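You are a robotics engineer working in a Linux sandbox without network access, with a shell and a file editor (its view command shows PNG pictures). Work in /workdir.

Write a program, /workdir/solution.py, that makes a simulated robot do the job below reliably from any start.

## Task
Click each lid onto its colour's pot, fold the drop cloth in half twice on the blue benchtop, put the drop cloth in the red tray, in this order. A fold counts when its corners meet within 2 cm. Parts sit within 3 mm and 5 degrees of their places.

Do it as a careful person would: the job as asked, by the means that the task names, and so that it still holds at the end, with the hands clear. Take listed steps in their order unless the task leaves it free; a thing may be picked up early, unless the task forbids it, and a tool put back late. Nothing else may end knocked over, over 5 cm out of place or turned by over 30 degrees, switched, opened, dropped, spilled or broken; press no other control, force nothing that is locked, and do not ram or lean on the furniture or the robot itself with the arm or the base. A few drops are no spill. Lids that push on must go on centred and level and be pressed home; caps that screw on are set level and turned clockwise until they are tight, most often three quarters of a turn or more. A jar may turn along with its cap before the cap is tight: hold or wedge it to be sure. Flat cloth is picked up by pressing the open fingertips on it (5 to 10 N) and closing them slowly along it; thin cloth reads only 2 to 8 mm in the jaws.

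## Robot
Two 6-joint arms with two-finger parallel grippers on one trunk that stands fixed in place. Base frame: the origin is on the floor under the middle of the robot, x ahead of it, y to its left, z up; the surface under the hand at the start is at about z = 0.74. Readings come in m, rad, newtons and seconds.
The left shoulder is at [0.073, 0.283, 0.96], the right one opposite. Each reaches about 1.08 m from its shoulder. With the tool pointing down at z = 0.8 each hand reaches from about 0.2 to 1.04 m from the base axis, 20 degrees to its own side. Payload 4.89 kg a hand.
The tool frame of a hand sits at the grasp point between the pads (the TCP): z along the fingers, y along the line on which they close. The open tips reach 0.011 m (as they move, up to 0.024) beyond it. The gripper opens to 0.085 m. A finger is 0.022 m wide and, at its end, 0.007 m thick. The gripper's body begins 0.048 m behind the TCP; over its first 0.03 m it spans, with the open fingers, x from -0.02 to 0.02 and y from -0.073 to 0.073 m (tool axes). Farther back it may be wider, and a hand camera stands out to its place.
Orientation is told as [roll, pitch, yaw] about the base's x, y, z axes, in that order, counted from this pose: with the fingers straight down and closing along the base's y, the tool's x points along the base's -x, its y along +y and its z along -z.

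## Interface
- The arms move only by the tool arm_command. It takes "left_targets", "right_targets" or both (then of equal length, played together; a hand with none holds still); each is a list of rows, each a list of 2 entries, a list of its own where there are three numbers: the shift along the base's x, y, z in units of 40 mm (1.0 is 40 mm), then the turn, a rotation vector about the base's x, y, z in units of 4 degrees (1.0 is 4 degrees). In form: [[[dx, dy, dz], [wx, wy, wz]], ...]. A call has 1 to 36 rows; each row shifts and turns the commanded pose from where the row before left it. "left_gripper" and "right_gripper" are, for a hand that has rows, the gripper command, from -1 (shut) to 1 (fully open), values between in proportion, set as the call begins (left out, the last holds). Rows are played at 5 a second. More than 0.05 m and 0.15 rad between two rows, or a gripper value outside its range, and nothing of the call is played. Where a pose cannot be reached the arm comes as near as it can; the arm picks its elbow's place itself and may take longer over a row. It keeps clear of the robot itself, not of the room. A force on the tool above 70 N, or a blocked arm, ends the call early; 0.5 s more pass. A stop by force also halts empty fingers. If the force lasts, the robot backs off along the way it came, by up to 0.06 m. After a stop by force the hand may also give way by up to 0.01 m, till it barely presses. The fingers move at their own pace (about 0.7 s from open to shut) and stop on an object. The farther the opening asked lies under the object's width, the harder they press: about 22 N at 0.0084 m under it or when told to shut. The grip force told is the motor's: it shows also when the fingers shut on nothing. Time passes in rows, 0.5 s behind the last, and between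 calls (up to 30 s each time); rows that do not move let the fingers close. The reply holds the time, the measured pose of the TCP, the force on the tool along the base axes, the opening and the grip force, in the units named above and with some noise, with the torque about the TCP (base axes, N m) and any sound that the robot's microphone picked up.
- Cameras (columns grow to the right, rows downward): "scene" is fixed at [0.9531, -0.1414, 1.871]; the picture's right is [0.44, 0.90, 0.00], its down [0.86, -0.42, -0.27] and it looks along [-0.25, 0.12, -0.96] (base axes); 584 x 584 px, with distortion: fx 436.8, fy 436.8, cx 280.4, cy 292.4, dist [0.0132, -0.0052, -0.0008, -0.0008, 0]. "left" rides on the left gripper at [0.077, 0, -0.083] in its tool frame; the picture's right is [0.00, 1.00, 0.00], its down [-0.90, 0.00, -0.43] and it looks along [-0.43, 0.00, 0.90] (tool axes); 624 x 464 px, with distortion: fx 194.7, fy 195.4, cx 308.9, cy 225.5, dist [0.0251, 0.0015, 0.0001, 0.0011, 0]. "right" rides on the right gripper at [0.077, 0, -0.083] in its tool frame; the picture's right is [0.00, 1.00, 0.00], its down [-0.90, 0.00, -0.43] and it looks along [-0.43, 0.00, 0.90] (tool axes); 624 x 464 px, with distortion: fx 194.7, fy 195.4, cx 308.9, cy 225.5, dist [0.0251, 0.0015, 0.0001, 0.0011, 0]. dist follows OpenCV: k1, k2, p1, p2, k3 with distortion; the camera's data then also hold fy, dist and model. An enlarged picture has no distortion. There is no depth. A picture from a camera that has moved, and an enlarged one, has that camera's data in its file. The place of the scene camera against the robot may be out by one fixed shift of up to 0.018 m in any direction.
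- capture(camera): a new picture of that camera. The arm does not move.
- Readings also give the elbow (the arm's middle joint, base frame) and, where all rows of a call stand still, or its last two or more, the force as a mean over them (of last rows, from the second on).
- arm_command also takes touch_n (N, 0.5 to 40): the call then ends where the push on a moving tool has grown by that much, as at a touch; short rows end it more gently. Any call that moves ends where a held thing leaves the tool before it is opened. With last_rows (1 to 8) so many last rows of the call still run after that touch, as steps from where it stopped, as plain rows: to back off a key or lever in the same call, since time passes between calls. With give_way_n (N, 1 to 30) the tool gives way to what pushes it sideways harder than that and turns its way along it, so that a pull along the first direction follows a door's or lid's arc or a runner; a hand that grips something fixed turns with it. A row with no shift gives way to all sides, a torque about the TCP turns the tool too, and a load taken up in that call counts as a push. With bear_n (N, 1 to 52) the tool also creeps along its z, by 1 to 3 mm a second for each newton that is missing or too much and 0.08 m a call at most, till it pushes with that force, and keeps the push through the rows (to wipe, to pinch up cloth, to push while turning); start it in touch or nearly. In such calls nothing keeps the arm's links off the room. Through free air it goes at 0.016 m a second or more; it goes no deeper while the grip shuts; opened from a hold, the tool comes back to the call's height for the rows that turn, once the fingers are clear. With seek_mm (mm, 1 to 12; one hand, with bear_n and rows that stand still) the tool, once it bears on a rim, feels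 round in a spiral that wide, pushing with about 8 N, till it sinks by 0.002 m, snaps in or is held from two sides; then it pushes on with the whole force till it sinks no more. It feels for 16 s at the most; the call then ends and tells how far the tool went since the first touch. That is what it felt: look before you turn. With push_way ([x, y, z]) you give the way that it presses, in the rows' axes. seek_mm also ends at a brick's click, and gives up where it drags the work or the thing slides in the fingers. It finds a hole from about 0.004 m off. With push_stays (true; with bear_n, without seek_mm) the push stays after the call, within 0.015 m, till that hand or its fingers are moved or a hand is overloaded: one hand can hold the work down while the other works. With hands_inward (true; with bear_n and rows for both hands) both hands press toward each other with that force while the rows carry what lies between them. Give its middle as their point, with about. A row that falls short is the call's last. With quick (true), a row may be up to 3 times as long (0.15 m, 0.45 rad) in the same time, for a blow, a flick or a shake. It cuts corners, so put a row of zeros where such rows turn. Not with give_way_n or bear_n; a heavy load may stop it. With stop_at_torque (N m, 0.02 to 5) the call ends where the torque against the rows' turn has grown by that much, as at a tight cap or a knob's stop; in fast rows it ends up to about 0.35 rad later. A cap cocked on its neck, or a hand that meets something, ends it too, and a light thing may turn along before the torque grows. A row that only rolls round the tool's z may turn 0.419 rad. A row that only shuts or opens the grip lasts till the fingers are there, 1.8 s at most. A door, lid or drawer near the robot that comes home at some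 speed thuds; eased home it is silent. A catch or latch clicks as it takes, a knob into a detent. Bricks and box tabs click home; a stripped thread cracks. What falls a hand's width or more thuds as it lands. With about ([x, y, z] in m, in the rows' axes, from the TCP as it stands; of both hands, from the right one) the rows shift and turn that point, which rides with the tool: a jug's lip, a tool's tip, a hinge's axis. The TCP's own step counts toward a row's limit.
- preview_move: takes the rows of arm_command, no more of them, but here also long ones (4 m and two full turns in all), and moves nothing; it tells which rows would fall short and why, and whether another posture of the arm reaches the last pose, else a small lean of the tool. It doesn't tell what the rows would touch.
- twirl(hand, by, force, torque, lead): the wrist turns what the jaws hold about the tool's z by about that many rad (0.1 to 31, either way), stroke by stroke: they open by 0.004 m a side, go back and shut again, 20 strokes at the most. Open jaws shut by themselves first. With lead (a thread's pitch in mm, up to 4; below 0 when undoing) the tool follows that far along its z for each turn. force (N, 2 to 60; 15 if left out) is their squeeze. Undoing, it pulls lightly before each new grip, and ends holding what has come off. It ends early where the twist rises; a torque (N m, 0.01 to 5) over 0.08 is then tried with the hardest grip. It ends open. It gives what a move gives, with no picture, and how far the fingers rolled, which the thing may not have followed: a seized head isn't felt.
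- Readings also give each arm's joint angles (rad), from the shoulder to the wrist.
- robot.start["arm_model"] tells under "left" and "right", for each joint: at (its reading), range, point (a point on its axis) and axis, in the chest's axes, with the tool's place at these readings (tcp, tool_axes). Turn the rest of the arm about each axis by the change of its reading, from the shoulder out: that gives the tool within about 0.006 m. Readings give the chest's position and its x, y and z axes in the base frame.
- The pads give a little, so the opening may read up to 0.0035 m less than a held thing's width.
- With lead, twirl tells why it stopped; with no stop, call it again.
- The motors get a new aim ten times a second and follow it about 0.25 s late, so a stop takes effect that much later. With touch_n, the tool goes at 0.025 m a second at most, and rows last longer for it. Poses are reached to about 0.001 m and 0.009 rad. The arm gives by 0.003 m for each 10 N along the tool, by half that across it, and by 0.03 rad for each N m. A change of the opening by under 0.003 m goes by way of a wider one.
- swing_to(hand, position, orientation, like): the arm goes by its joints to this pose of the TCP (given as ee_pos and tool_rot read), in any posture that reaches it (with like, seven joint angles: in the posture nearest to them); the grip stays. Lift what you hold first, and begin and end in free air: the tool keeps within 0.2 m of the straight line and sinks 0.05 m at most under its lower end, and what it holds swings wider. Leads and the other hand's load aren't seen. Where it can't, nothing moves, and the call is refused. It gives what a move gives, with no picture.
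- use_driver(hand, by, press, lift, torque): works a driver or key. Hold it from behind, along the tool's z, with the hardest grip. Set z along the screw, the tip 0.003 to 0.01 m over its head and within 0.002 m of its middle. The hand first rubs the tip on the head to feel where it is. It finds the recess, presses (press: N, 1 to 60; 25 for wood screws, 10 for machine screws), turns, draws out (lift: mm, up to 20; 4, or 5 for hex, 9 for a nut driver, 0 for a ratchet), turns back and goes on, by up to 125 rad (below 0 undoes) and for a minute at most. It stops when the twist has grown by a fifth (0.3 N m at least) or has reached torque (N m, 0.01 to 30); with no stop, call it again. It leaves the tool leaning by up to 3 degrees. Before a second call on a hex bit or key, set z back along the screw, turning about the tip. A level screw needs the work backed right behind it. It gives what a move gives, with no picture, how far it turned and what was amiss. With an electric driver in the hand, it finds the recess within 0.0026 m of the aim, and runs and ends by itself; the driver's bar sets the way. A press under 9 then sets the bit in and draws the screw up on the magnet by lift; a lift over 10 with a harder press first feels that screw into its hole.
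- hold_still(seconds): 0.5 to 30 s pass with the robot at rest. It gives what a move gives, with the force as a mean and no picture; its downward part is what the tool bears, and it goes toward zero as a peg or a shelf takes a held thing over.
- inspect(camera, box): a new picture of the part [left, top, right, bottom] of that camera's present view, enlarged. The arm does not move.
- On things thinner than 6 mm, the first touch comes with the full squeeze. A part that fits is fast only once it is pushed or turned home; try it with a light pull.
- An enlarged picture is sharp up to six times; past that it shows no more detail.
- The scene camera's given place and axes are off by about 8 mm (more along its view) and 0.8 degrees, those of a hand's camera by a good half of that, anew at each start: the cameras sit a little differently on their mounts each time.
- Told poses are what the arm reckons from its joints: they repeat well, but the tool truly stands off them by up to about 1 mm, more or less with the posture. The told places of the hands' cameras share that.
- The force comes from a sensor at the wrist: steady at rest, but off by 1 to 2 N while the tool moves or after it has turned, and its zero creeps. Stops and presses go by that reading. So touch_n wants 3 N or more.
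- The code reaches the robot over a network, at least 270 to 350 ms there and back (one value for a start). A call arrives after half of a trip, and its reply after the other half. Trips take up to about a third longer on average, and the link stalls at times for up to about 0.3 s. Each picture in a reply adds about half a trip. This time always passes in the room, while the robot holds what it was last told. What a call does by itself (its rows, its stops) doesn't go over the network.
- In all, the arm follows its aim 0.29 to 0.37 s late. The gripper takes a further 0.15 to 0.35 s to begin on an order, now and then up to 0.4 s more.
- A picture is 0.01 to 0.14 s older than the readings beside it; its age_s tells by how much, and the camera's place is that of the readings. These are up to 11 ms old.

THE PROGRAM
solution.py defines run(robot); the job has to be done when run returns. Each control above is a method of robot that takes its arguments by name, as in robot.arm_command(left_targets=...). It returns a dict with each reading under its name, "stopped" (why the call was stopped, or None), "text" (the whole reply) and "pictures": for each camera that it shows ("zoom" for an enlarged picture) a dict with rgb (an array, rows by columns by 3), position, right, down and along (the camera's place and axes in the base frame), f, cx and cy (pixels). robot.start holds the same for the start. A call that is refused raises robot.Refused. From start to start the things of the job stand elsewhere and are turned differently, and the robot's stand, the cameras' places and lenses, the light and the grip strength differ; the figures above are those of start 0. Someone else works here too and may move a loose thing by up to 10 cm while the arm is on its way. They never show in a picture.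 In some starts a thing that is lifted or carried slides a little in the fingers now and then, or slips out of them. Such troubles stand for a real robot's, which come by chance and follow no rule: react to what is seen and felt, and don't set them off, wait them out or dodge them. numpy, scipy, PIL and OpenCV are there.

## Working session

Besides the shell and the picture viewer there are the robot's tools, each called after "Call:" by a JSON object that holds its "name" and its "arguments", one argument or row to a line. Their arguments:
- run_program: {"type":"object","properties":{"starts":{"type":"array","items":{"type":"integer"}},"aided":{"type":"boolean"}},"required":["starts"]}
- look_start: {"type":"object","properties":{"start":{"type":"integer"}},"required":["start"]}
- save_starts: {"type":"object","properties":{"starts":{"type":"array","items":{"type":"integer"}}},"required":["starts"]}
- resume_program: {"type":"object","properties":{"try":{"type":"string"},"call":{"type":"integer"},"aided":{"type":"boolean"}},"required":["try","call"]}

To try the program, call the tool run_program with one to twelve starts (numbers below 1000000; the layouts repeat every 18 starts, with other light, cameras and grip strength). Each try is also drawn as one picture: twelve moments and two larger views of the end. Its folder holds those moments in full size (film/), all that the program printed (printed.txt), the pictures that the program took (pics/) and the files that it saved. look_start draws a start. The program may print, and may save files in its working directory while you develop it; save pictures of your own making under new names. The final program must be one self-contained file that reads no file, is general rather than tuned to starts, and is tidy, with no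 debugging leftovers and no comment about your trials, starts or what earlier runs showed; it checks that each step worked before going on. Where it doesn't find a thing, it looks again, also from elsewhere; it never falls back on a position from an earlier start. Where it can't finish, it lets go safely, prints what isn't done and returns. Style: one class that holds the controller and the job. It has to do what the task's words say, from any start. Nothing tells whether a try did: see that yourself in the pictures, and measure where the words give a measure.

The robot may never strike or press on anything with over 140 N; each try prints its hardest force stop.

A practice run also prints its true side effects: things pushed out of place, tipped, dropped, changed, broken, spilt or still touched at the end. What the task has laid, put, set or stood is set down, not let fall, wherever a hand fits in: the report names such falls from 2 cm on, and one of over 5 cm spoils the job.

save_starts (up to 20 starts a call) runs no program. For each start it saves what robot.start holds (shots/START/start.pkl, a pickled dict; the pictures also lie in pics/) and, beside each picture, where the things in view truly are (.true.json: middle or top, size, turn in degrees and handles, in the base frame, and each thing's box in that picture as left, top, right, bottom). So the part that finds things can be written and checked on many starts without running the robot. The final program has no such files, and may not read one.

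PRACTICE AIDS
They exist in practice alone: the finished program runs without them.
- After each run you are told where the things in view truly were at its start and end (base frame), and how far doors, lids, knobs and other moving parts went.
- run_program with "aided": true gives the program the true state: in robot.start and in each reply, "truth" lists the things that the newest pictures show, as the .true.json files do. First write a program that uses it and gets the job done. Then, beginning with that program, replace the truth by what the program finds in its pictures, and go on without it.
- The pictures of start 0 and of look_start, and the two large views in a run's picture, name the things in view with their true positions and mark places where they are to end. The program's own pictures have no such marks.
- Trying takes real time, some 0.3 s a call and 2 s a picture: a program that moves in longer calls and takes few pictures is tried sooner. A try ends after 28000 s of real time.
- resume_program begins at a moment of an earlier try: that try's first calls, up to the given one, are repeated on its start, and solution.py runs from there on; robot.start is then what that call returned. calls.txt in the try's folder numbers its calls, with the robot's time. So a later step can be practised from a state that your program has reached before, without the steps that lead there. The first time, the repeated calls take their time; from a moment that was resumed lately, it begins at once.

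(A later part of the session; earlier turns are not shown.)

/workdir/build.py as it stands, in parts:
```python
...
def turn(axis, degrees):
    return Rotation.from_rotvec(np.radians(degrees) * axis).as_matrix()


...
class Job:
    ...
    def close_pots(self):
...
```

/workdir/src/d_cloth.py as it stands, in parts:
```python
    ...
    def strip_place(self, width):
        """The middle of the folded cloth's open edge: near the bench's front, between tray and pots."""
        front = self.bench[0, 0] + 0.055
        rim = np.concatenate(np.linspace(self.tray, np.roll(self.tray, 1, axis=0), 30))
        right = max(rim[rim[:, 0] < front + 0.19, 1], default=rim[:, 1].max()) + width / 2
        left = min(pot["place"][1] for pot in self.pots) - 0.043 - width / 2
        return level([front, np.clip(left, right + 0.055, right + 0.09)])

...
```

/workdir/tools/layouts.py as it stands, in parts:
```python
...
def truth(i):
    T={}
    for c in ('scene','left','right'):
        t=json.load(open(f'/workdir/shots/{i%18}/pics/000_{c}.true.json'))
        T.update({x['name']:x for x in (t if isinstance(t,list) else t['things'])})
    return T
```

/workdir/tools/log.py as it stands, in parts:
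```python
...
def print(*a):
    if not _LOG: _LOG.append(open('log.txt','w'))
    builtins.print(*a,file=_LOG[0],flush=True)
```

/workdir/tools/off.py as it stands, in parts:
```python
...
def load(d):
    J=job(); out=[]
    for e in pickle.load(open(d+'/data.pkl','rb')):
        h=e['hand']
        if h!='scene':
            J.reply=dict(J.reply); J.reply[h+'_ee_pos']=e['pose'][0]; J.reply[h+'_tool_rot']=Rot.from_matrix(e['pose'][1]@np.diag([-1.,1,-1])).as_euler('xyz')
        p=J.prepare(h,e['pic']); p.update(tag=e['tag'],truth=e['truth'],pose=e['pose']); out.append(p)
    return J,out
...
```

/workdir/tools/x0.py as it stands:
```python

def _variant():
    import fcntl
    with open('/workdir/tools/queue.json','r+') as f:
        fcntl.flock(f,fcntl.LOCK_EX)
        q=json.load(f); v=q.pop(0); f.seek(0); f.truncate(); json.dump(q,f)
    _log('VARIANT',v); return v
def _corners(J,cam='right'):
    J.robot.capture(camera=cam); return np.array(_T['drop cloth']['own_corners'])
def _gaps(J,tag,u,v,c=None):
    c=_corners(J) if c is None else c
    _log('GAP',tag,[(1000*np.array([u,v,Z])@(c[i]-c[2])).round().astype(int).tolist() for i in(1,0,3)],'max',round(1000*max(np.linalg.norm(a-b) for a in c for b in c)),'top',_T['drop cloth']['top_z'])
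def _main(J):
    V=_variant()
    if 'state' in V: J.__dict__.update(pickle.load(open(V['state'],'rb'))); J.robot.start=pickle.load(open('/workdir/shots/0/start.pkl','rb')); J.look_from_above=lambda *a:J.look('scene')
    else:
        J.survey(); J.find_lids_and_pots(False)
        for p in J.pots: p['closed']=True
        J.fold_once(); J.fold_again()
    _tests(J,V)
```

```bash
cd /workdir && cat src/c_lids.py; cat tools/dev.py tools/x0.py tools/x3.py; cat tools/f2.py; cat tools/res.sh
```

```text
    # ------------------------------------------------------------------ getting to know the bench

    def search(self, find, what, hand, guess):
        """Looks where a thing should be, then from above, then along the bench."""
        if guess is not None:
            found = find(self.look_by_hand(hand, guess.mean(axis=0), 0.36))
            if found is not None:
                return found
        self.park(*HANDS)
        found = find(self.look("scene"))
        for y in (-0.5, -0.25, 0.0, 0.25):
            if found is None:
                found = find(self.look_by_hand(hand, [0.8, y], 0.42, 60 * (y - 0.4 * SIDE[hand])))
        if found is None:
            raise RuntimeError(f"{what} is nowhere to be seen")
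        return found

    def survey(self):
        """Finds bench, cloth and tray, and sets the three cameras right against the cloth's pattern."""
        self.bench = self.search(self.find_bench, "the bench", "right", None)
        self.cloth = self.search(self.find_cloth, "the cloth", "right", None)
        for _ in range(2):
            self.mount_error = {camera: np.zeros(6) for camera in self.mount_error}
            middle = self.cloth.mean(axis=0)
            self.park(*HANDS)
            pictures = [self.look_from_above(middle, 0.25)]
            for hand, side in SIDE.items():
                pictures += [self.look_by_hand(hand, middle - 0.02 * X + 0.07 * side * Y, distance, side * yaw)
                             for distance, yaw in ((0.27, 50), (0.17, -10), (0.27, -70))]
                self.park(hand)
            if self.fit_mounts(pictures, middle):
                whole = self.look("scene")
                self.bench, self.tray = self.find_bench(whole), self.find_tray(whole)
                self.cloth = self.search(self.find_cloth, "the cloth", "right", None)
                return
            self.cloth = self.search(self.find_cloth, "the cloth", "right", None)
        raise RuntimeError("the cameras do not agree on where the cloth lies")

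    # ------------------------------------------------------------------ lids

    def discs(self, views, z, radius, height, least):
        """The round things of one kind in pictures of squares of the bench, the clearest first."""
        fits = [self.fit_disc(picture, rough, radius, height)
                for picture, middle in views for rough in self.circles(picture, level(middle, z), 0.28, radius)]
        found = []
        for place, hue, share in sorted(fits, key=lambda fit: -fit[2]):
            if share > least and all(np.linalg.norm(place - other["place"]) > 0.03 for other in found):
                found.append({"place": place, "hue": hue, "share": share})
        return found

    def disc_near(self, picture, thing, radius, height):
        """The exact place of a lid or pot if it is still about where it was, else None."""
        for rough in self.circles(picture, thing["place"], 0.05, radius):
            place, hue, share = self.fit_disc(picture, rough, radius, height)
            if share > 0.55 and alike(hue, thing["hue"]) and np.linalg.norm(place - thing["place"]) < 0.025:
                return place
        return None

    def find_lids_and_pots(self, by_hand):
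        """Brings the list of pots up to date and returns the lids that lie loose."""
        squares = [self.bench[0] + part * (self.bench[1] - self.bench[0]) + 0.24 * X for part in (0.8, 0.5)]
        if by_hand:
            views = [(self.look_by_hand("left", middle - 0.05 * X, 0.42), middle) for middle in squares]
        else:
            self.park(*HANDS)
            views = [(self.look_from_above(middle, 0.28), middle) for middle in squares]
        for seen in self.discs(views, BENCH + POT_HEIGHT, PAINT_RADIUS, 0.0, 0.7)[::-1]:
            if outside(self.cloth, seen["place"]) > 0:
                pot = self.pot_for(seen)
                if pot is None:
                    self.pots.append(dict(seen, closed=False))
                elif seen["share"] > 0.85 or not pot["closed"]:
                    pot.update(place=seen["place"], closed=False)
        return [lid for lid in self.discs(views, BENCH + LID_HEIGHT, LID_RADIUS, LID_HEIGHT, 0.45)
                if not any(alike(lid["hue"], pot["hue"]) if pot["closed"]
                           else np.linalg.norm(level(lid["place"]) - level(pot["place"])) < 0.03 for pot in self.pots)]

    def pot_for(self, thing):
        return next((pot for pot in self.pots if alike(pot["hue"], thing["hue"])), None)

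    def free_yaw(self, lid, others):
        """The turn of the hand at which the open fingers keep clear of cloth, pots and other lids."""
        def merit(yaw):
            fingers = [level(lid["place"]) + turn(Z, yaw) @ [x, y, 0] for x in (-0.013, 0, 0.011) for y in (-0.036, 0.036)]
            rooms = [outside(self.cloth, finger) for finger in fingers]
            for things, radius in ((others, LID_RADIUS + 0.003), (self.pots, 0.045)):
                rooms += [np.linalg.norm(finger - level(thing["place"])) - radius for finger in fingers for thing in things]
            return min(*rooms, 0.012) - abs(yaw) * 3e-5

        return max(range(-90, 91, 10), key=merit)

    def close_pot(self, lid, pot, others):
        """Takes the lid to its pot and presses it on. False if things were not as seen or it did not click."""
        hand, yaw = "left", self.free_yaw(lid, others)
        beyond = pot["place"] + 0.033 * X
        lean = self.least_lean(hand, lambda lean: (beyond + 0.02 * Z, attitude(0, lean)), (12, 18, 24, 30))

        def at(place, rise, yaw=0.0):
            """The pose that holds a lid level over this place, risen so far from the bench."""
            return {hand: (level(place, BENCH + 0.0005 + 0.011 * np.sin(np.radians(lean)) + rise), attitude(yaw, lean))}

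        if not self.travel(at(lid["place"], 0.056, yaw), 0.054):
            return False
        home = self.disc_near(self.look(hand, CLOSE), lid, LID_RADIUS, LID_HEIGHT)
        if home is None:
            return False
        self.move(at(home, 0.03, yaw), step=0.015)
        if not self.move(at(home, 0.0, yaw), step=0.005, rest=1, touch_n=8):
            return False
        self.move(at(home, 0.0, yaw), opening=0.025)
        if not self.holds_lid(hand):
            self.move(self.shifted([hand], 0), opening=0.054)
            return False
        self.move(at(home, 0.046, yaw), at(beyond, 0.046), step=0.03, rest=1)
        mouth = self.disc_near(self.look(hand, CLOSE), pot, PAINT_RADIUS, 0.0) if self.holds_lid(hand) else None
        if mouth is not None:
            self.move(at(mouth, 0.045), step=0.02, rest=1)
            pot.update(place=mouth, closed=self.holds_lid(hand) and self.press_home(hand, at(mouth, SEAT - 0.008)))
        if not pot["closed"] and self.holds_lid(hand):
            self.move(at(self.aim[hand][0], 0.048), step=0.02)
            self.move(at(home, 0.046, yaw), at(home, 0.025, yaw), step=0.03)
            self.move(at(home, 0.0, yaw), step=0.003, touch_n=4)
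        self.move(self.shifted([hand], 0), opening=0.049)
        self.move(self.shifted([hand], 0.035 * Z), step=0.02)
        return pot["closed"]

    def holds_lid(self, hand):
        return abs(self.opening(hand) - 2 * LID_RADIUS) < 0.004

    def press_home(self, hand, below):
        """Touches down and presses. True if the lid clicked."""
        for step, force in ((0.002, 4), (0.001, 15)):
            self.move(below, step=step, touch_n=force)
            if "snap" in self.reply["text"]:
                return True
        return False

    def close_pots(self):
        fruitless = 0
        while fruitless < 6:
            lids = self.find_lids_and_pots(by_hand=fruitless % 3 == 2)
            if self.pots and all(pot["closed"] for pot in self.pots) and (not lids or fruitless > 2):
                return
            fruitless += 1
            while lids:
                lid = lids.pop(0)
                pot = self.pot_for(lid)
                if pot is not None and not pot["closed"] and self.close_pot(lid, pot, lids):
                    fruitless = 0
        raise RuntimeError("a lid or its pot was not found, or the lid would not click on")



# ---------------- development wrapper: logs calls and truth, never feeds the truth to the job
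import time, pickle, traceback, os, json
_F=open('log.txt','w'); _T={}
def _log(*a): print(*a,file=_F,flush=True)
def _s(x):
    if isinstance(x,dict):
        if 'rgb' in x: return '<pic>'
        return {k:_s(v) for k,v in x.items() if k!='hue'}
    if isinstance(x,np.ndarray): return np.round(x[...,:2] if x.ndim==2 else x,4).tolist()
    if isinstance(x,(list,tuple)): return [_s(v) for v in x]
    if isinstance(x,(float,np.floating)): return round(float(x),4)
    if isinstance(x,np.bool_): return bool(x)
    return x
class _Robot:
    def __init__(s,r): s.r=r; s.start=r.start; s.Refused=r.Refused; s.n=0; s.job=None
    def __getattr__(s,name):
        def call(**k):
            s.n+=1; r=getattr(s.r,name)(**k)
            if name in('capture','inspect'):
                fresh={t['name']:t for t in r.get('truth') or []}; _T.update(fresh)
                extra=''
                if 'drop cloth' in fresh and s.job.pots and all(p['closed'] for p in s.job.pots):
                    c=np.array(fresh['drop cloth']['own_corners']); extra='CLOTH %s top %s'%((1000*(c-[0,0,.74])).round().astype(int).tolist(),fresh['drop cloth']['top_z'])
                _log(s.n,name,k['camera'],extra)
            elif name=='preview_move':
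                if 'fall short' in r['text'] or s.n<12: _log(s.n,'preview',r['text'][:110])
            else:
                H=[h for h in HANDS if h+'_targets' in k]
                ex=[l[:150] for l in r['text'].split('\n') if not l.startswith(('left_','right_','chest','clock','left joints','right joints'))]
                _log(s.n,r['clock'],{a:_s(b) for a,b in k.items() if not a.endswith(('targets','gripper','push_way'))} or '',*['%s n%d %s F%s op %.4f'%(h[0],len(k[h+'_targets']),r[h+'_ee_pos'],r[h+'_force'],r[h+'_opening']) for h in H],*ex,r['stopped'] if r['stopped'] and not any('stopped' in l for l in ex) else '')
            return r
        return call
def _wrap(name):
    f=getattr(Job,name,None)
    if f is None: return
    def g(self,*a,**k):
        out=f(self,*a,**k); note=''
        if name=='disc_near' and out is not None:
            if a[3]>0: C=[np.array(t['centre']) for n,t in _T.items() if n.endswith('lid')]
            elif 'paint pot set' in _T: t=_T['paint pot set']; C=[t['centre']+turn(Z,t['yaw']+90)@[dx,dy,0] for dx in(-.03,.03) for dy in(-.09,-.03,.03,.09)]
            else: C=[]
            if C: note='ERR %s'%np.round(1000*min(((out-c)[:2] for c in C),key=np.linalg.norm),1).tolist()
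        if name=='find_front' and 'blue benchtop' in _T: note='ERR %.1f'%(1000*(self.bench[0,0]+.35-_T['blue benchtop']['top'][0]))
        if name=='fit_mounts': pickle.dump(self.mount_error,open('mount.pkl','wb'))
        if name in('close_pots','fold_once','fold_again','survey'): pickle.dump({k:getattr(self,k) for k in self.__dict__ if k not in('robot','reply','aim')},open(name+'.pkl','wb')); note='call %d %s'%(self.robot.n,time.strftime('%H:%M:%S'))
        _log('=>',name,len(out) if name=='find_lids_and_pots' else _s(out),note); return out
    setattr(Job,name,g)
for _n in 'fit_mounts survey find_bench find_cloth find_tray find_lids_and_pots disc_near free_yaw close_pot close_pots fold_once fold_again put_in_tray strip_place pinch find_front clamp bare_share lower_edge'.split(): _wrap(_n)
def run(robot):
    R=_Robot(robot); J=R.job=Job(R); _log('START',time.strftime('%H:%M:%S'))
    try: _main(J)
    except Exception: _log(traceback.format_exc()); print('crashed')
    _log('END',time.strftime('%H:%M:%S'))
def _main(J): J.run()

def _variant():
    import fcntl
    with open('/workdir/tools/queue.json','r+') as f:
        q=json.load(f); v=q.pop(0); f.seek(0); f.truncate(); json.dump(q,f)
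    _log('VARIANT',v); return v
def _corners(J,cam='right'):
    J.robot.capture(camera=cam); return np.array(_T['drop cloth']['own_corners'])
def _gaps(J,tag,u,v,c=None):
    c=_corners(J) if c is None else c
    _log('GAP',tag,[(1000*np.array([u,v,Z])@(c[i]-c[2])).round().astype(int).tolist() for i in(1,0,3)],'max',round(1000*max(np.linalg.norm(a-b) for a in c for b in c)),'top',_T['drop cloth']['top_z'])
def _main(J):
    V=_variant()
    if 'state' in V: J.__dict__.update(pickle.load(open(V['state'],'rb'))); J.robot.start=pickle.load(open('/workdir/shots/0/start.pkl','rb')); J.look_from_above=lambda *a:J.look('scene')
    else:
        J.survey(); J.find_lids_and_pots(False)
        for p in J.pots: p['closed']=True
        J.fold_once(); J.fold_again()
    _tests(J,V)

def _tests(J,V): J.put_in_tray(**V['k'])
import re,glob,sys,numpy as np
for d in sorted(sum((glob.glob(f'runs/{r}_*') for r in sys.argv[1:]),[])):
    L=open(d+'/log.txt').read()
    if '=> fold_again' not in L: continue
    a=L.index('=> fold_once'); b=L.index('=> fold_again'); C=[np.array(eval(x)) for x in re.findall(r'CLOTH (\[\[.*\]\])',L[a:b])]; c1=np.array(eval(re.findall(r'CLOTH (\[\[.*\]\])',L[:a])[-1]))
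    M=re.findall(r' ([lr]) n(\d+) (\[.*?\]) F.*op ([\d.]+)',L[a:b]); k=[i for i,m in enumerate(M) if m[1]=='1'][-1]; end=1000*np.array(eval(M[k][2])); p=[m for m in M if m[1]=='4'][-1]; pin=1000*np.array(eval(p[2]))
    f=lambda x:str(np.round(x).astype(int).tolist()).replace(' ','').ljust(12)
    print(d[5:].ljust(13),M[k][0],p[3],'f1',f(c1[0]-c1[3]),f(c1[1]-c1[2]),'pinch',f((pin-c1[3])[:2]),'slide',f((C[-1][2]-c1[2])[:2]),'end',f((end-C[-1][2])[:2]),'gaps',f(C[-1][0]-C[-1][1]),f(C[-1][3]-C[-1][2]),len(C))
#!/bin/bash
for d in runs/$1_*; do echo == $d; grep -E "^(GAP|RES)|Error" $d/log.txt | sed -e "s/[' ]//g" -e 's/\],\[/ /g' -e 's/\[\[/ /' -e 's/\]\]/ /' -e 's/^GAP/   /' -e 's/^REShanging/   hang/' -e 's/^RES//' | cut -c1-200; done
```

```bash
cd /workdir && ls runs | tail -20; cat tools/off.py; cat tools/layouts.py | head -30; for d in runs/026_*; do echo == $d; grep -nE "VARIANT|=> (fold_once|fold_again|survey)" $d/log.txt; done; ls runs/026_start2 runs/026_start2/pics
```

```text
023_start6
023_start9
024_start1
024_start19
024_start2
024_start37
024_start6
024_start9
025_start1
025_start19
025_start2
025_start37
025_start6
025_start9
026_start1
026_start19
026_start2
026_start37
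026_start6
026_start9
import pickle,glob,sys,types,numpy as np,cv2
sys.path.insert(0,'/workdir')
from tools.layouts import truth
from scipy.spatial.transform import Rotation as Rot
S=types.ModuleType('S'); exec(compile(''.join(open(f).read() for f in sorted(glob.glob('/workdir/src/[a-z]_*.py'))),'/workdir/build.py','exec'),S.__dict__)
open('/workdir/build.py','w').write(''.join(open(f).read() for f in sorted(glob.glob('/workdir/src/[a-z]_*.py'))))
np.set_printoptions(precision=4,suppress=True,linewidth=200)
def job():
    r=types.SimpleNamespace(start=pickle.load(open('/workdir/shots/0/start.pkl','rb'))); return S.Job(r)
def load(d):
    J=job(); out=[]
    for e in pickle.load(open(d+'/data.pkl','rb')):
        h=e['hand']
        if h!='scene':
            J.reply=dict(J.reply); J.reply[h+'_ee_pos']=e['pose'][0]; J.reply[h+'_tool_rot']=Rot.from_matrix(e['pose'][1]@np.diag([-1.,1,-1])).as_euler('xyz')
        p=J.prepare(h,e['pic']); p.update(tag=e['tag'],truth=e['truth'],pose=e['pose']); out.append(p)
    return J,out
def show(t): return np.clip(np.exp(np.nan_to_num(t,nan=-3))*np.array([88,123,158])-8,0,255).astype(np.uint8)
def mont(ims,cols,fn='/tmp/m.png'):
    ims=[np.dstack([i]*3) if i.ndim==2 else i for i in ims]
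    h=max(i.shape[0] for i in ims)+2; w=max(i.shape[1] for i in ims)+2; W=np.zeros((h*((len(ims)+cols-1)//cols),w*cols,3),np.uint8)
    for k,i in enumerate(ims): W[h*(k//cols):h*(k//cols)+i.shape[0],w*(k%cols):w*(k%cols)+i.shape[1]]=i
    cv2.imwrite(fn,W[...,::-1])
import json,os
AX=np.array([[0,1,0],[-0.9018,0,-0.4321],[-0.4321,0,0.9018]])
def runjob(d,stage='survey'):
    J=job(); J.__dict__.update(pickle.load(open(f'{d}/{stage}.pkl','rb'))); return J
def pic(J,f,cam):
    p={k:np.array(v) if isinstance(v,list) else v for k,v in json.load(open(f[:-3]+'json')).items()}; p['rgb']=cv2.imread(f)[...,::-1]
    p=J.prepare(cam,p)
    if cam!='scene': p['mount']=np.array([p['right'],p['down'],p['along']]).T@AX
    return p
import pickle,json,numpy as np
def truth(i):
    T={}
    for c in ('scene','left','right'):
        t=json.load(open(f'/workdir/shots/{i%18}/pics/000_{c}.true.json'))
        T.update({x['name']:x for x in (t if isinstance(t,list) else t['things'])})
    return T
== runs/026_start1
2:VARIANT {'k': {'overhang': 0.022, 'along': 0.058}}
32:=> survey None call 26 01:25:58
65:=> fold_once None call 54 01:27:54
84:=> fold_again None call 72 01:29:17
== runs/026_start19
2:VARIANT {'k': {'overhang': 0.026, 'along': 0.068}}
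32:=> survey None call 26 01:25:59
65:=> fold_once None call 54 01:28:01
84:=> fold_again None call 72 01:29:23
== runs/026_start2
2:VARIANT {'k': {'overhang': 0.026, 'along': 0.058}}
32:=> survey None call 26 01:25:58
65:=> fold_once None call 54 01:28:02
84:=> fold_again None call 72 01:29:15
== runs/026_start37
2:VARIANT {'k': {'overhang': 0.03, 'along': 0.058}}
32:=> survey None call 26 01:25:58
65:=> fold_once None call 54 01:28:04
84:=> fold_again None call 72 01:29:21
== runs/026_start6
2:VARIANT {'k': {'overhang': 0.026, 'along': 0.05}}
34:=> survey None call 29 01:26:02
67:=> fold_once None call 57 01:28:05
86:=> fold_again None call 75 01:29:21
== runs/026_start9
2:VARIANT {'k': {'overhang': 0.022, 'along': 0.05}}
33:=> survey None call 28 01:26:01
66:=> fold_once None call 56 01:28:09
85:=> fold_again None call 74 01:29:29
runs/026_start2:
calls.txt
film
film.png
fold_again.pkl
fold_once.pkl
log.txt
mount.pkl
pics
printed.txt
solution.py
survey.pkl

runs/026_start2/pics:
000_left.json
000_left.png
000_right.json
000_right.png
000_scene.json
000_scene.png
002_scene.json
002_scene.png
003_scene.json
003_scene.png
004_zoom.json
004_zoom.png
008_zoom.json
008_zoom.png
011_zoom.json
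011_zoom.png
015_zoom.json
015_zoom.png
021_zoom.json
021_zoom.png
024_zoom.json
024_zoom.png
028_zoom.json
028_zoom.png
031_scene.json
031_scene.png
032_scene.json
032_scene.png
033_zoom.json
033_zoom.png
034_zoom.json
034_zoom.png
038_zoom.json
038_zoom.png
041_zoom.json
041_zoom.png
059_zoom.json
059_zoom.png
060_zoom.json
060_zoom.png
069_zoom.json
069_zoom.png
081_right.json
081_right.png
084_right.json
084_right.png
092_zoom.json
092_zoom.png
095_zoom.json
095_zoom.png
106_zoom.json
106_zoom.png
117_zoom.json
117_zoom.png
130_right.json
130_right.png
142_zoom.json
142_zoom.png
```

```bash
cd /workdir && awk '/=> fold_once/,0' runs/026_start2/log.txt | cut -c1-230 | head -70; python3 tools/f2.py 020 021 022 023 024 025 026 2>/dev/null
```

```text
=> fold_once None call 54 01:28:02
56 113.4  r n10 [0.6979, 0.0465, 0.8029] F[0.4, 0.9, 0.2] op 0.0496 
57 114.9  r n3 [0.698, 0.0464, 0.8032] F[-0.2, 0.5, 0.2] op 0.0496 
58 117.1  r n6 [0.6983, 0.0466, 0.7637] F[-0.4, 0.4, 0.4] op 0.0496 
59 118.5 {'bear_n': 8.2} r n2 [0.6987, 0.048, 0.7615] F[-2.2, 1.2, 8.4] op 0.0504 
60 120.6 {'bear_n': 8.2} r n2 [0.6993, 0.0465, 0.7648] F[0.7, -0.7, 8.1] op 0.0036 
61 122.4  r n4 [0.698, 0.0465, 0.7722] F[-0.8, 0.0, 0.0] op 0.0036 
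=> pinch True 
62 125.3  r n10 [0.6974, -0.0248, 0.85] F[-0.4, 0.6, -0.2] op 0.0036 
63 capture right CLOTH [[641, -9, 108], [634, -320, 2], [641, -324, 1], [652, -1, 98]] top 0.849
=> bare_share 1.0 
65 129.3  r n10 [0.6924, -0.1626, 0.9129] F[0.6, 0.4, 0.1] op 0.0036 
66 capture right CLOTH [[634, -149, 172], [634, -320, 2], [641, -324, 1], [643, -138, 163]] top 0.917
67 133.0  r n11 [0.6904, -0.2911, 0.7884] F[1.3, 0.1, 0.0] op 0.0036 
68 134.6  r n1 [0.6904, -0.291, 0.7885] F[0.8, -0.1, 0.2] op 0.0356 
69 137.2  r n8 [0.6896, -0.3308, 0.8484] F[0.9, -0.1, -0.3] op 0.0356 
71 140.6  r n8 [0.6804, -0.2259, 1.014] F[0.1, -0.3, 0.9] op 0.0000 
72 inspect right CLOTH [[624, -286, 38], [632, -320, 1], [641, -324, 1], [625, -242, 9]] top 0.778
=> find_cloth [[0.6237, -0.3242], [0.6329, -0.1336], [0.7893, -0.1396], [0.7862, -0.3275]] 
=> fold_again None call 72 01:29:15
74 145.1  r n13 [0.8592, -0.5662, 1.0139] F[-0.3, 0.3, 0.7] op 0.0000 
75 inspect right CLOTH [[624, -286, 38], [632, -320, 1], [641, -324, 1], [625, -242, 9]] top 0.778
=> find_tray [[0.7232, -0.6191], [0.7928, -0.4214], [1.0563, -0.5141], [0.9867, -0.7118]] 
76 150.4  r n14 [0.7081, -0.2348, 0.8008] F[-0.2, 0.5, 0.4] op 0.0804 
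77 152.0  r n3 [0.7081, -0.235, 0.801] F[-0.4, 0.4, 1.0] op 0.0804 
78 154.1  r n6 [0.708, -0.2349, 0.7611] F[-0.4, 0.7, 0.9] op 0.0804 
79 155.5 {'bear_n': 9.0} r n2 [0.708, -0.2348, 0.7569] F[-0.7, 0.1, 2.3] op 0.0808 
80 163.0 {'bear_n': 9.0} r n33 [0.6389, -0.1605, 0.7548] F[4.1, -0.9, 8.9] op 0.0820 
81 164.5  r n4 [0.6374, -0.1603, 0.7675] F[1.9, 0.0, -1.4] op 0.0792 stopped in row 4 (right hand): the held thing left the tool; the commanded pose is now the measured one 
83 167.4  r n8 [0.6117, -0.1501, 0.9572] F[1.7, 0.2, -1.2] op 0.0000 
84 inspect right CLOTH [[590, -78, 35], [551, -93, -5], [549, -102, -9], [630, -79, 10]] top 0.775
=> find_front None ERR -11.0
=> find_cloth [[0.5558, -0.2498], [0.5491, -0.085], [0.7379, -0.0826], [0.7414, -0.2395]] 
85 171.1  r n7 [0.6424, -0.1642, 0.801] F[1.9, 0.1, -0.9] op 0.0800 
86 172.7  r n3 [0.6423, -0.1642, 0.8011] F[1.8, -0.2, -0.9] op 0.0800 
87 174.9  r n6 [0.6421, -0.1644, 0.7611] F[2.1, 0.1, -1.2] op 0.0800 
88 176.2 {'bear_n': 7.1} r n2 [0.6425, -0.1642, 0.7564] F[2.1, 0.1, 3.7] op 0.0804 
89 178.0 {'bear_n': 7.1} r n4 [0.6393, -0.1606, 0.7553] F[2.5, -2.5, 5.3] op 0.0816 
90 179.4  r n4 [0.639, -0.1606, 0.7665] F[2.8, -0.2, -1.7] op 0.0800 stopped in row 3 (right hand): the held thing left the tool; the commanded pose is now the measured one 
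92 182.3  r n8 [0.613, -0.1494, 0.9575] F[1.0, 0.2, -0.9] op 0.0000 
93 inspect right CLOTH [[581, -76, 38], [551, -90, -6], [549, -98, -12], [629, -76, 10]] top 0.778
=> find_front None ERR -12.0
=> find_cloth [[0.5535, -0.2456], [0.5477, -0.0806], [0.7363, -0.08], [0.7389, -0.2372]] 
95 187.6  r n13 [0.5084, -0.1377, 0.7564] F[4.0, -0.5, -0.6] op 0.0704 
96 189.0  r n2 [0.5106, -0.1384, 0.7556] F[4.1, -0.6, -0.4] op 0.0704 
97 191.1  r n6 [0.5508, -0.139, 0.7551] F[3.6, -0.3, -0.7] op 0.0704 
98 193.5  r n1 [0.5508, -0.1392, 0.7551] F[3.6, -0.8, 0.1] op 0.0028 
99 195.2  r n4 [0.55, -0.1387, 0.7671] F[3.8, -0.7, -1.1] op 0.0028 
=> clamp 65 
100 200.4  r n21 [0.6627, -0.1382, 1.0004] F[1.9, -0.4, -1.4] op 0.0024 
102 208.9  r n36 [0.9543, -0.5403, 0.9944] F[2.4, 0.1, -1.3] op 0.0024 
103 210.6  r n4 [0.9786, -0.5738, 0.9933] F[2.8, -0.2, -1.7] op 0.0024 
104 capture right CLOTH [[848, -359, 3], [992, -528, 250], [983, -534, 251], [838, -423, 3]] top 0.992
=> find_tray None 
110 218.4  r n23 [0.827, -0.5207, 0.7876] F[3.2, -0.4, -0.8] op 0.0024 
111 220.6  r n3 [0.8065, -0.5141, 0.7878] F[3.7, -0.6, -1.5] op 0.0532 
112 222.2  r n3 [0.8065, -0.5143, 0.8472] F[3.4, -0.3, -1.3] op 0.0532 
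114 227.7  r n18 [0.8598, -0.5674, 1.0125] F[-0.3, 0.5, 0.6] op 0.0000 
115 inspect right CLOTH [[847, -361, 2], [829, -467, 15], [821, -472, 8], [838, -423, 4]] top 0.796
=> find_cloth [[0.7832, -0.568], [0.8663, -0.3549], [1.0565, -0.45], [0.9533, -0.6564]] 
Traceback (most recent call last):
  File "solution.py", line 846, in run
    try: _main(J)
         ~~~~~^^^
  File "solution.py", line 869, in _main
    _tests(J,V)
    ~~~~~~^^^^^
  File "solution.py", line 871, in _tests
    def _tests(J,V): J.put_in_tray(**V['k'])
                     ~~~~~~~~~~~~~^^^^^^^^^^
021_start205  l 0.0048 f1 [1,-4,3]     [-2,3,3]     pinch [57,-13]     slide [-1,14]      end [58,42]      gaps [3,-4,7]     [1,2,10]     3
021_start208  l 0.0052 f1 [1,-2,3]     [-2,3,3]     pinch [59,-11]     slide [0,14]       end [57,46]      gaps [4,-5,9]     [-1,4,12]    3
021_start211  l 0.0053 f1 [-2,-5,3]    [1,1,4]      pinch [59,-16]     slide [-1,16]      end [60,32]      gaps [-1,-1,6]    [1,4,12]     3
021_start216  r 0.0052 f1 [1,-3,3]     [-4,4,1]     pinch [58,-11]     slide [0,18]       end [56,34]      gaps [4,-9,7]     [-1,-1,11]   3
021_start220  r 0.0070 f1 [-27,25,-1]  [-16,10,1]   pinch [40,21]      slide [-5,19]      end [48,30]      gaps [-1,-4,14]   [-12,22,10]  3
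022_start1    r 0.0057 f1 [1,-5,3]     [0,1,4]      pinch [56,-15]     slide [-1,14]      end [61,34]      gaps [8,-2,7]     [7,2,11]     3
022_start2    r 0.0052 f1 [3,-2,3]     [-6,4,1]     pinch [59,-11]     slide [0,17]       end [54,30]      gaps [3,-14,6]    [-6,-4,10]   3
022_start228  r 0.0056 f1 [-6,-4,0]    [3,-1,4]     pinch [53,-15]     slide [-1,17]      end [60,28]      gaps [2,-2,6]     [4,1,14]     4
022_start6    r 0.0048 f1 [-2,-5,3]    [1,1,4]      pinch [59,-14]     slide [-1,17]      end [60,34]      gaps [0,-1,6]     [1,4,12]     3
022_start9    r 0.0053 f1 [0,-3,3]     [-1,2,4]     pinch [59,-12]     slide [-1,15]      end [60,29]      gaps [3,-5,8]     [3,0,13]     3
023_start1    r 0.0052 f1 [1,-4,3]     [-1,2,3]     pinch [57,-13]     slide [0,17]       end [63,35]      gaps [8,-4,8]     [7,2,12]     3
023_start19   r 0.0051 f1 [1,-6,4]     [-1,3,3]     pinch [56,-14]     slide [0,14]       end [62,36]      gaps [10,-8,10]   [7,1,12]     3
023_start2    r 0.0056 f1 [0,-3,2]     [-3,1,2]     pinch [58,-12]     slide [-1,16]      end [56,30]      gaps [-2,-3,4]    [-3,2,10]    3
023_start37   r 0.0061 f1 [1,-4,3]     [3,2,4]      pinch [56,-13]     slide [0,18]       end [61,33]      gaps [6,-4,6]     [6,2,12]     3
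023_start6    r 0.0048 f1 [3,-3,4]     [-2,4,3]     pinch [59,-11]     slide [0,15]       end [69,36]      gaps [23,-17,7]   [16,-6,10]   3
023_start9    r 0.0053 f1 [-2,-3,2]    [1,0,4]      pinch [59,-12]     slide [0,15]       end [60,29]      gaps [2,-4,8]     [2,1,11]     3
024_start1    r 0.0057 f1 [1,-3,3]     [-1,1,3]     pinch [56,-14]     slide [0,13]       end [62,35]      gaps [13,-5,9]    [10,1,11]    3
024_start19   r 0.0051 f1 [1,-4,4]     [0,2,4]      pinch [57,-12]     slide [-1,13]      end [62,35]      gaps [9,-7,10]    [6,1,12]     3
024_start2    r 0.0044 f1 [0,-3,3]     [-5,3,1]     pinch [58,-14]     slide [0,15]       end [53,30]      gaps [1,-18,6]    [-2,-7,12]   3
024_start37   r 0.0052 f1 [1,-5,3]     [2,1,4]      pinch [56,-15]     slide [0,14]       end [62,33]      gaps [8,-5,8]     [7,1,11]     3
024_start6    r 0.0048 f1 [-1,-3,3]    [0,2,4]      pinch [58,-12]     slide [-1,19]      end [58,35]      gaps [3,-1,8]     [0,4,11]     3
024_start9    r 0.0053 f1 [-3,-3,1]    [1,0,4]      pinch [58,-10]     slide [-2,18]      end [61,29]      gaps [4,-3,8]     [6,1,13]     3
025_start1    r 0.0057 f1 [3,-4,3]     [-1,2,3]     pinch [55,-13]     slide [0,16]       end [63,35]      gaps [14,-10,7]   [11,-2,11]   3
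025_start19   r 0.0058 f1 [3,-3,3]     [2,2,3]      pinch [55,-11]     slide [0,18]       end [62,34]      gaps [12,-9,10]   [8,-2,11]    3
025_start2    r 0.0052 f1 [1,-3,3]     [-3,2,2]     pinch [58,-14]     slide [-1,14]      end [54,29]      gaps [-3,-4,5]    [-4,2,13]    3
025_start37   r 0.0052 f1 [1,-4,3]     [3,1,4]      pinch [57,-13]     slide [0,17]       end [62,33]      gaps [7,-4,9]     [6,1,11]     3
025_start6    r 0.0048 f1 [0,-4,3]     [0,3,3]      pinch [59,-13]     slide [0,16]       end [58,35]      gaps [3,-2,10]    [0,6,14]     3
025_start9    r 0.0053 f1 [0,-3,3]     [-1,2,4]     pinch [59,-13]     slide [0,14]       end [61,28]      gaps [4,-17,5]    [3,-13,10]   3
026_start1    r 0.0052 f1 [3,-3,3]     [-2,2,3]     pinch [56,-13]     slide [0,16]       end [58,36]      gaps [7,-3,8]     [3,3,11]     3
026_start19   r 0.0064 f1 [-2,-4,3]    [2,0,4]      pinch [59,-13]     slide [-1,16]      end [55,35]      gaps [-3,0,6]     [-3,5,10]    3
026_start2    r 0.0036 f1 [3,-1,3]     [-7,5,1]     pinch [58,-12]     slide [1,15]       end [49,33]      gaps [-8,34,37]   [-16,82,8]   3
026_start37   r 0.0049 f1 [0,-5,3]     [0,2,2]      pinch [58,-13]     slide [-1,16]      end [59,36]      gaps [2,-3,5]     [1,3,10]     3
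026_start6    r 0.0048 f1 [-3,-5,3]    [2,0,4]      pinch [57,-15]     slide [-1,16]      end [56,35]      gaps [-4,1,4]     [-3,5,12]    3
026_start9    r 0.0053 f1 [0,-3,3]     [-4,3,2]     pinch [59,-12]     slide [0,14]       end [53,30]      gaps [-3,-3,7]    [-5,3,12]    3
```

```bash
cd /workdir && cat > /tmp/a.py <<'E'
from tools.off import *
for i in range(18):
    T=truth(i); J=job(); b=T['blue benchtop']; xb=b['top'][0]-.35
    J.bench=np.array([[xb,0,0]]*4)
    t=[v for k,v in T.items() if 'tray' in k][0]; c=np.array(t.get('centre',t.get('top'))); R=S.turn(S.Z,t['yaw']); sz=t['size']
    J.tray=np.array([c+R@[a*sz[0]/2,b_*sz[1]/2,0] for a,b_ in((-1,-1),(-1,1),(1,1),(1,-1))])
    p=T['paint pot set']; J.pots=[{'place':p['centre']+S.turn(S.Z,p['yaw']+90)@[dx,dy,0]} for dx in(-.03,.03) for dy in(-.09,-.03,.03,.09)]
    e=J.strip_place(.397); P=np.array([q['place'] for q in J.pots])
    Lend=e+[.06,.19,0]; Rend=e+[.06,-.155,0]
    d=lambda p,s:round(float(np.hypot(p[0]-.073,p[1]-s*.283)),3)
    print(i,round(xb,3),'strip',e[:2].round(3),'tray',c[:2].round(2),round(t['yaw']),'ymax',J.tray[:,1].max().round(2),'xmin',J.tray[:,0].min().round(2),'pots ymin',P[:,1].min().round(2),'x',P[np.argmin(P[:,1]),0].round(2),'R->Lend',d(Lend,-1),'L->Rend',d(Rend,1))
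E
./py /tmp/a.py; grep -h "preview" runs/021_start205/log.txt | tail -8; awk '/=> fold_once/,/=> fold_again/' runs/021_start205/log.txt | cut -c1-200
```

```text
0 0.585 strip [ 0.64  -0.047] tray [ 0.76 -0.43] -79 ymax -0.3 xmin 0.61 pots ymin 0.19 x 0.84 R->Lend 0.758 L->Rend 0.792
1 0.585 strip [ 0.64  -0.059] tray [ 0.9  -0.45] -88 ymax -0.34 xmin 0.76 pots ymin 0.19 x 0.84 R->Lend 0.751 L->Rend 0.8
2 0.585 strip [ 0.64  -0.147] tray [ 0.89 -0.57] -109 ymax -0.42 xmin 0.73 pots ymin 0.1 x 0.84 R->Lend 0.707 L->Rend 0.857
5 preview every row is in reach
8 preview every row is in reach
11 preview every row is in reach
94 preview left hand would fall short: row 1 (row 1: joint 3 at its end (1 is at the shoulder); short by 0.01 m and 0.0 r
163 preview right hand would fall short: row 1 (row 1: joint 3 at its end (1 is at the shoulder); short by 0.186 m and 0.1
173 preview left hand would fall short: row 1 (row 1: joint 3 at its end (1 is at the shoulder); short by 0.067 m and 0.08
174 preview left hand would fall short: row 1 (row 1: joint 3 at its end (1 is at the shoulder); short by 0.04 m and 0.035
=> fold_once None call 162 00:06:33
163 preview right hand would fall short: row 1 (row 1: joint 3 at its end (1 is at the shoulder); short by 0.186 m and 0.1
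164 323.2  r n21 [0.4202, -0.5512, 1.0234] F[0.0, 0.1, 0.0] op 0.0000 
165 328.0  l n17 [0.8114, 0.2425, 0.8011] F[0.8, -0.7, -0.2] op 0.0496 
166 329.6  l n3 [0.8114, 0.2428, 0.8012] F[0.0, -0.5, -0.4] op 0.0496 
167 331.5  l n5 [0.8118, 0.2425, 0.7635] F[0.6, -0.8, 0.7] op 0.0496 
168 333.0 {'bear_n': 7.6} l n2 [0.8118, 0.2431, 0.7623] F[-2.6, -0.5, 8.2] op 0.0500 
169 335.2 {'bear_n': 7.6} l n2 [0.8125, 0.2425, 0.7654] F[1.3, -1.4, 7.4] op 0.0048 
170 337.0  l n4 [0.8119, 0.2421, 0.7732] F[0.2, -1.0, -0.2] op 0.0048 
=> pinch True 
171 340.0  l n10 [0.8133, 0.1709, 0.8493] F[0.6, -1.0, -1.0] op 0.0048 
172 capture left CLOTH [[758, 187, 106], [757, -126, 4], [758, -128, 1], [766, 193, 100]] top 0.846
=> bare_share 1.0 
173 preview left hand would fall short: row 1 (row 1: joint 3 at its end (1 is at the shoulder); short by 0.067 m and 0.08
174 preview left hand would fall short: row 1 (row 1: joint 3 at its end (1 is at the shoulder); short by 0.04 m and 0.035
176 344.8  l n10 [0.8152, 0.0389, 0.9128] F[-0.2, -0.5, -0.6] op 0.0048 
177 capture left CLOTH [[759, 54, 167], [756, -126, 4], [758, -128, 1], [766, 60, 160]] top 0.907
178 348.5  l n11 [0.8162, -0.0863, 0.7888] F[0.3, -0.4, -0.9] op 0.0048 
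179 350.4  l n1 [0.8163, -0.0861, 0.7889] F[0.0, -0.9, -0.4] op 0.0348 
180 352.0  l n9 [0.8155, -0.1101, 0.7949] F[-0.2, -0.5, -0.2] op 0.0348 left hand out of reach, approached as far as the arm can: row 3 (row 3: joint 3 at its end (1 is at the shoulder); short by 0.00
181 357.7  l n23 [0.4196, 0.5493, 1.0244] F[0.2, -1.2, -0.5] op 0.0348 
183 363.1  r n20 [0.8008, -0.0295, 1.012] F[-0.5, -0.7, 0.1] op 0.0000 
184 364.5  r n2 [0.8002, -0.0275, 1.0129] F[-0.8, -1.1, 0.6] op 0.0000 
185 inspect right CLOTH [[756, -130, 9], [753, -126, 2], [758, -128, 1], [759, -126, 11]] top 0.759
=> find_cloth [[0.7551, -0.1326], [0.7531, 0.0714], [0.908, 0.073], [0.9081, -0.128]] 
=> fold_again None call 185 00:08:21Traceback (most recent call last):
  File "/tmp/a.py", line 7, in <module>
    p=T['paint pot set']; J.pots=[{'place':p['centre']+S.turn(S.Z,p['yaw']+90)@[dx,dy,0]} for dx in(-.03,.03) for dy in(-.09,-.03,.03,.09)]
      ~^^^^^^^^^^^^^^^^^
KeyError: 'paint pot set'
```

```bash
cd /workdir && cat > /tmp/b.py <<'E'
from tools.off import *
for i in range(18):
    T=truth(i); print(i,[k for k in T if 'lid' not in k])
E
./py /tmp/b.py | cut -c1-200; grep -h "pot set" runs/021_start205/printed.txt | head -3;  ls shots
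```

```text
0 ['drop cloth', 'blue benchtop', 'cloth tray', 'paint pot set', 'red tray']
1 ['drop cloth', 'blue benchtop', 'cloth tray', 'paint pot set', 'red tray']
2 ['drop cloth', 'blue benchtop', 'cloth tray', 'paint pot set']
3 ['drop cloth', 'blue benchtop', 'cloth tray']
4 ['drop cloth', 'blue benchtop', 'cloth tray', 'paint pot set']
5 ['drop cloth', 'blue benchtop', 'cloth tray', 'paint pot set']
6 ['drop cloth', 'blue benchtop', 'cloth tray', 'paint pot set']
7 ['drop cloth', 'blue benchtop', 'cloth tray']
8 ['drop cloth', 'blue benchtop', 'cloth tray', 'paint pot set', 'red tray']
9 ['drop cloth', 'blue benchtop', 'cloth tray', 'paint pot set']
10 ['drop cloth', 'blue benchtop', 'cloth tray']
11 ['drop cloth', 'blue benchtop', 'cloth tray', 'paint pot set']
12 ['drop cloth', 'blue benchtop', 'cloth tray', 'paint pot set']
13 ['drop cloth', 'blue benchtop', 'cloth tray', 'paint pot set']
14 ['drop cloth', 'blue benchtop', 'cloth tray', 'paint pot set']
15 ['drop cloth', 'blue benchtop', 'cloth tray', 'paint pot set']
16 ['drop cloth', 'blue benchtop', 'cloth tray', 'red tray', 'paint pot set']
17 ['drop cloth', 'blue benchtop', 'cloth tray', 'paint pot set']
0
1
10
11
12
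13
14
15
16
17
2
3
4
5
6
7
8
9
```

```bash
cd /workdir && for i in 3 7 10; do ls -d runs/*_start$i runs/*_start$((i+180)) runs/*_start$((i+198)) 2>/dev/null | tr '\n' ' '; done; echo; cat > /tmp/a.py <<'E'
from tools.off import *
for i in range(18):
    T=truth(i); J=job(); b=T['blue benchtop']; xb=b['top'][0]-.35
    J.bench=np.array([[xb,0,0]]*4)
    t=T['cloth tray']; c=np.array(t.get('centre',t.get('top'))); R=S.turn(S.Z,t['yaw']); sz=t['size']
    J.tray=np.array([c+R@[a*sz[0]/2,b_*sz[1]/2,0] for a,b_ in((-1,-1),(-1,1),(1,1),(1,-1))])
    if 'paint pot set' in T: p=T['paint pot set']; J.pots=[{'place':p['centre']+S.turn(S.Z,p['yaw']+90)@[dx,dy,0]} for dx in(-.03,.03) for dy in(-.09,-.03,.03,.09)]
    else: J.pots=pickle.load(open(glob.glob('runs/*_start%d/close_pots.pkl'%(i+198))[0],'rb'))['pots']
    e=J.strip_place(.397); P=np.array([q['place'] for q in J.pots])
    Lend=e+[.06,.19,0]; Rend=e+[.06,-.155,0]
    d=lambda p,s:round(float(np.hypot(p[0]-.073,p[1]-s*.283)),3)
    print(i,round(xb,3),'strip',e[:2].round(3),'tray',c[:2].round(2),round(t['yaw']),'ymax',J.tray[:,1].max().round(2),'xmin',J.tray[:,0].min().round(2),'pots ymin',P[:,1].min().round(2),'x',P[np.argmin(P[:,1]),0].round(2),'R->Lend',d(Lend,-1),'L->Rend',d(Rend,1))
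E
./py /tmp/a.py; python3 -c "
import pickle,numpy as np
s=pickle.load(open('/workdir/shots/0/start.pkl','rb'))
for j in s['arm_model']['right'].items(): print(j)
" | cut -c1-1500
```

```text
runs/018_start183 runs/019_start201 runs/018_start187 runs/019_start205 runs/020_start205 runs/021_start205 runs/018_start190 runs/019_start208 runs/021_start208 
0 0.585 strip [ 0.64  -0.047] tray [ 0.76 -0.43] -79 ymax -0.3 xmin 0.61 pots ymin 0.19 x 0.84 R->Lend 0.758 L->Rend 0.792
1 0.585 strip [ 0.64  -0.059] tray [ 0.9  -0.45] -88 ymax -0.34 xmin 0.76 pots ymin 0.19 x 0.84 R->Lend 0.751 L->Rend 0.8
2 0.585 strip [ 0.64  -0.147] tray [ 0.89 -0.57] -109 ymax -0.42 xmin 0.73 pots ymin 0.1 x 0.84 R->Lend 0.707 L->Rend 0.857
('at', [0.04939, 0.30124, 0.0, 1.41878, 1.71967, 1.57045, 0.04957])
('range', [[-2.96706, 2.96706], [-1.65806, 1.95477], [0.0, 0.0], [0.03491, 2.86234], [-1.15192, 4.76475], [-2.96706, 2.96706], [-3.05433, 3.05433]])
('point', [[0.06, -0.42, 0.0], [0.0532, -0.2822, 0.0], [0.0532, -0.2822, 0.0], [0.1856, -0.4068, 0.4059], [0.5728, -0.3877, 0.3476], [0.5665, -0.2608, 0.3476], [0.6663, -0.2559, 0.2475]])
('axis', [[0.0, 0.0, 1.0], [-0.0493, 0.9988, 0.0], [0.0, 0.0, 0.0], [-0.0493, 0.9988, 0.0], [0.0493, -0.9988, 0.0], [-0.9988, -0.0493, 0.0003], [-0.0003, 0.0003, -1.0]])
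('slides', [False, False, False, False, False, False, False])
('tcp', [0.6663, -0.2558, 0.1055])
('tool_axes', [[-1.0, 0.0003, 0.0003], [0.0003, 1.0, 0.0003], [-0.0003, 0.0003, -1.0]])Traceback (most recent call last):
  File "/tmp/a.py", line 8, in <module>
    else: J.pots=pickle.load(open(glob.glob('runs/*_start%d/close_pots.pkl'%(i+198))[0],'rb'))['pots']
                                  ~~~~~~~~~~~~~~~~~~~~~~~~~~~~~~~~~~~~~~~~~~~~~~~~~~^^^
IndexError: list index out of range
```

```bash
cd /workdir && ls runs/019_start201 runs/018_start183 | tr '\n' ' '; grep -h "pot set" runs/019_start201/printed.txt runs/019_start201/*.txt | head -3; sed -i "s|    else: J.pots=.*|    else:\n        f=glob.glob('runs/*_start%d/close_pots.pkl'%(i+198))+glob.glob('runs/*_start%d/close_pots.pkl'%(i+180))\n        if not f: continue\n        J.pots=pickle.load(open(f[0],'rb'))['pots']|" /tmp/a.py; ./py /tmp/a.py
```

```text
runs/018_start183: calls.txt data.pkl film film.png log.txt pics printed.txt solution.py  runs/019_start201: calls.txt data.pkl film film.png log.txt pics printed.txt solution.py 0 0.585 strip [ 0.64  -0.047] tray [ 0.76 -0.43] -79 ymax -0.3 xmin 0.61 pots ymin 0.19 x 0.84 R->Lend 0.758 L->Rend 0.792
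1 0.585 strip [ 0.64  -0.059] tray [ 0.9  -0.45] -88 ymax -0.34 xmin 0.76 pots ymin 0.19 x 0.84 R->Lend 0.751 L->Rend 0.8
2 0.585 strip [ 0.64  -0.147] tray [ 0.89 -0.57] -109 ymax -0.42 xmin 0.73 pots ymin 0.1 x 0.84 R->Lend 0.707 L->Rend 0.857
4 0.635 strip [ 0.69  -0.147] tray [ 0.79 -0.54] -86 ymax -0.43 xmin 0.65 pots ymin 0.1 x 0.88 R->Lend 0.752 L->Rend 0.894
5 0.585 strip [ 0.64  -0.062] tray [ 0.82 -0.48] -100 ymax -0.35 xmin 0.66 pots ymin 0.19 x 0.84 R->Lend 0.75 L->Rend 0.802
6 0.635 strip [ 0.69  -0.081] tray [ 0.87 -0.47] -88 ymax -0.37 xmin 0.73 pots ymin 0.19 x 0.88 R->Lend 0.782 L->Rend 0.853
7 0.685 strip [0.74  0.054] tray [ 0.92 -0.37] -107 ymax -0.23 xmin 0.76 pots ymin 0.3 x 0.93 R->Lend 0.898 L->Rend 0.822
8 0.585 strip [0.64  0.047] tray [ 0.78 -0.37] -104 ymax -0.24 xmin 0.63 pots ymin 0.3 x 0.84 R->Lend 0.814 L->Rend 0.739
9 0.585 strip [ 0.64  -0.154] tray [ 0.88 -0.54] -86 ymax -0.43 xmin 0.73 pots ymin 0.1 x 0.84 R->Lend 0.704 L->Rend 0.862
10 0.685 strip [ 0.74  -0.012] tray [ 0.89 -0.41] -81 ymax -0.29 xmin 0.73 pots ymin 0.25 x 0.94 R->Lend 0.861 L->Rend 0.855
11 0.635 strip [0.69  0.004] tray [ 0.84 -0.41] -114 ymax -0.26 xmin 0.68 pots ymin 0.25 x 0.88 R->Lend 0.828 L->Rend 0.804
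12 0.585 strip [ 0.64  -0.127] tray [ 0.88 -0.54] -99 ymax -0.42 xmin 0.72 pots ymin 0.14 x 0.84 R->Lend 0.716 L->Rend 0.844
13 0.585 strip [0.64  0.009] tray [ 0.9  -0.39] -111 ymax -0.24 xmin 0.73 pots ymin 0.25 x 0.84 R->Lend 0.791 L->Rend 0.76
14 0.585 strip [ 0.64  -0.117] tray [ 0.84 -0.51] -88 ymax -0.4 xmin 0.7 pots ymin 0.14 x 0.84 R->Lend 0.721 L->Rend 0.837
15 0.585 strip [ 0.64  -0.167] tray [ 0.85 -0.56] -88 ymax -0.45 xmin 0.71 pots ymin 0.1 x 0.84 R->Lend 0.698 L->Rend 0.872
16 0.585 strip [ 0.64  -0.153] tray [ 0.76 -0.55] -91 ymax -0.44 xmin 0.62 pots ymin 0.1 x 0.84 R->Lend 0.704 L->Rend 0.862
17 0.585 strip [ 0.64  -0.065] tray [ 0.79 -0.46] -91 ymax -0.35 xmin 0.65 pots ymin 0.19 x 0.84 R->Lend 0.748 L->Rend 0.804
```

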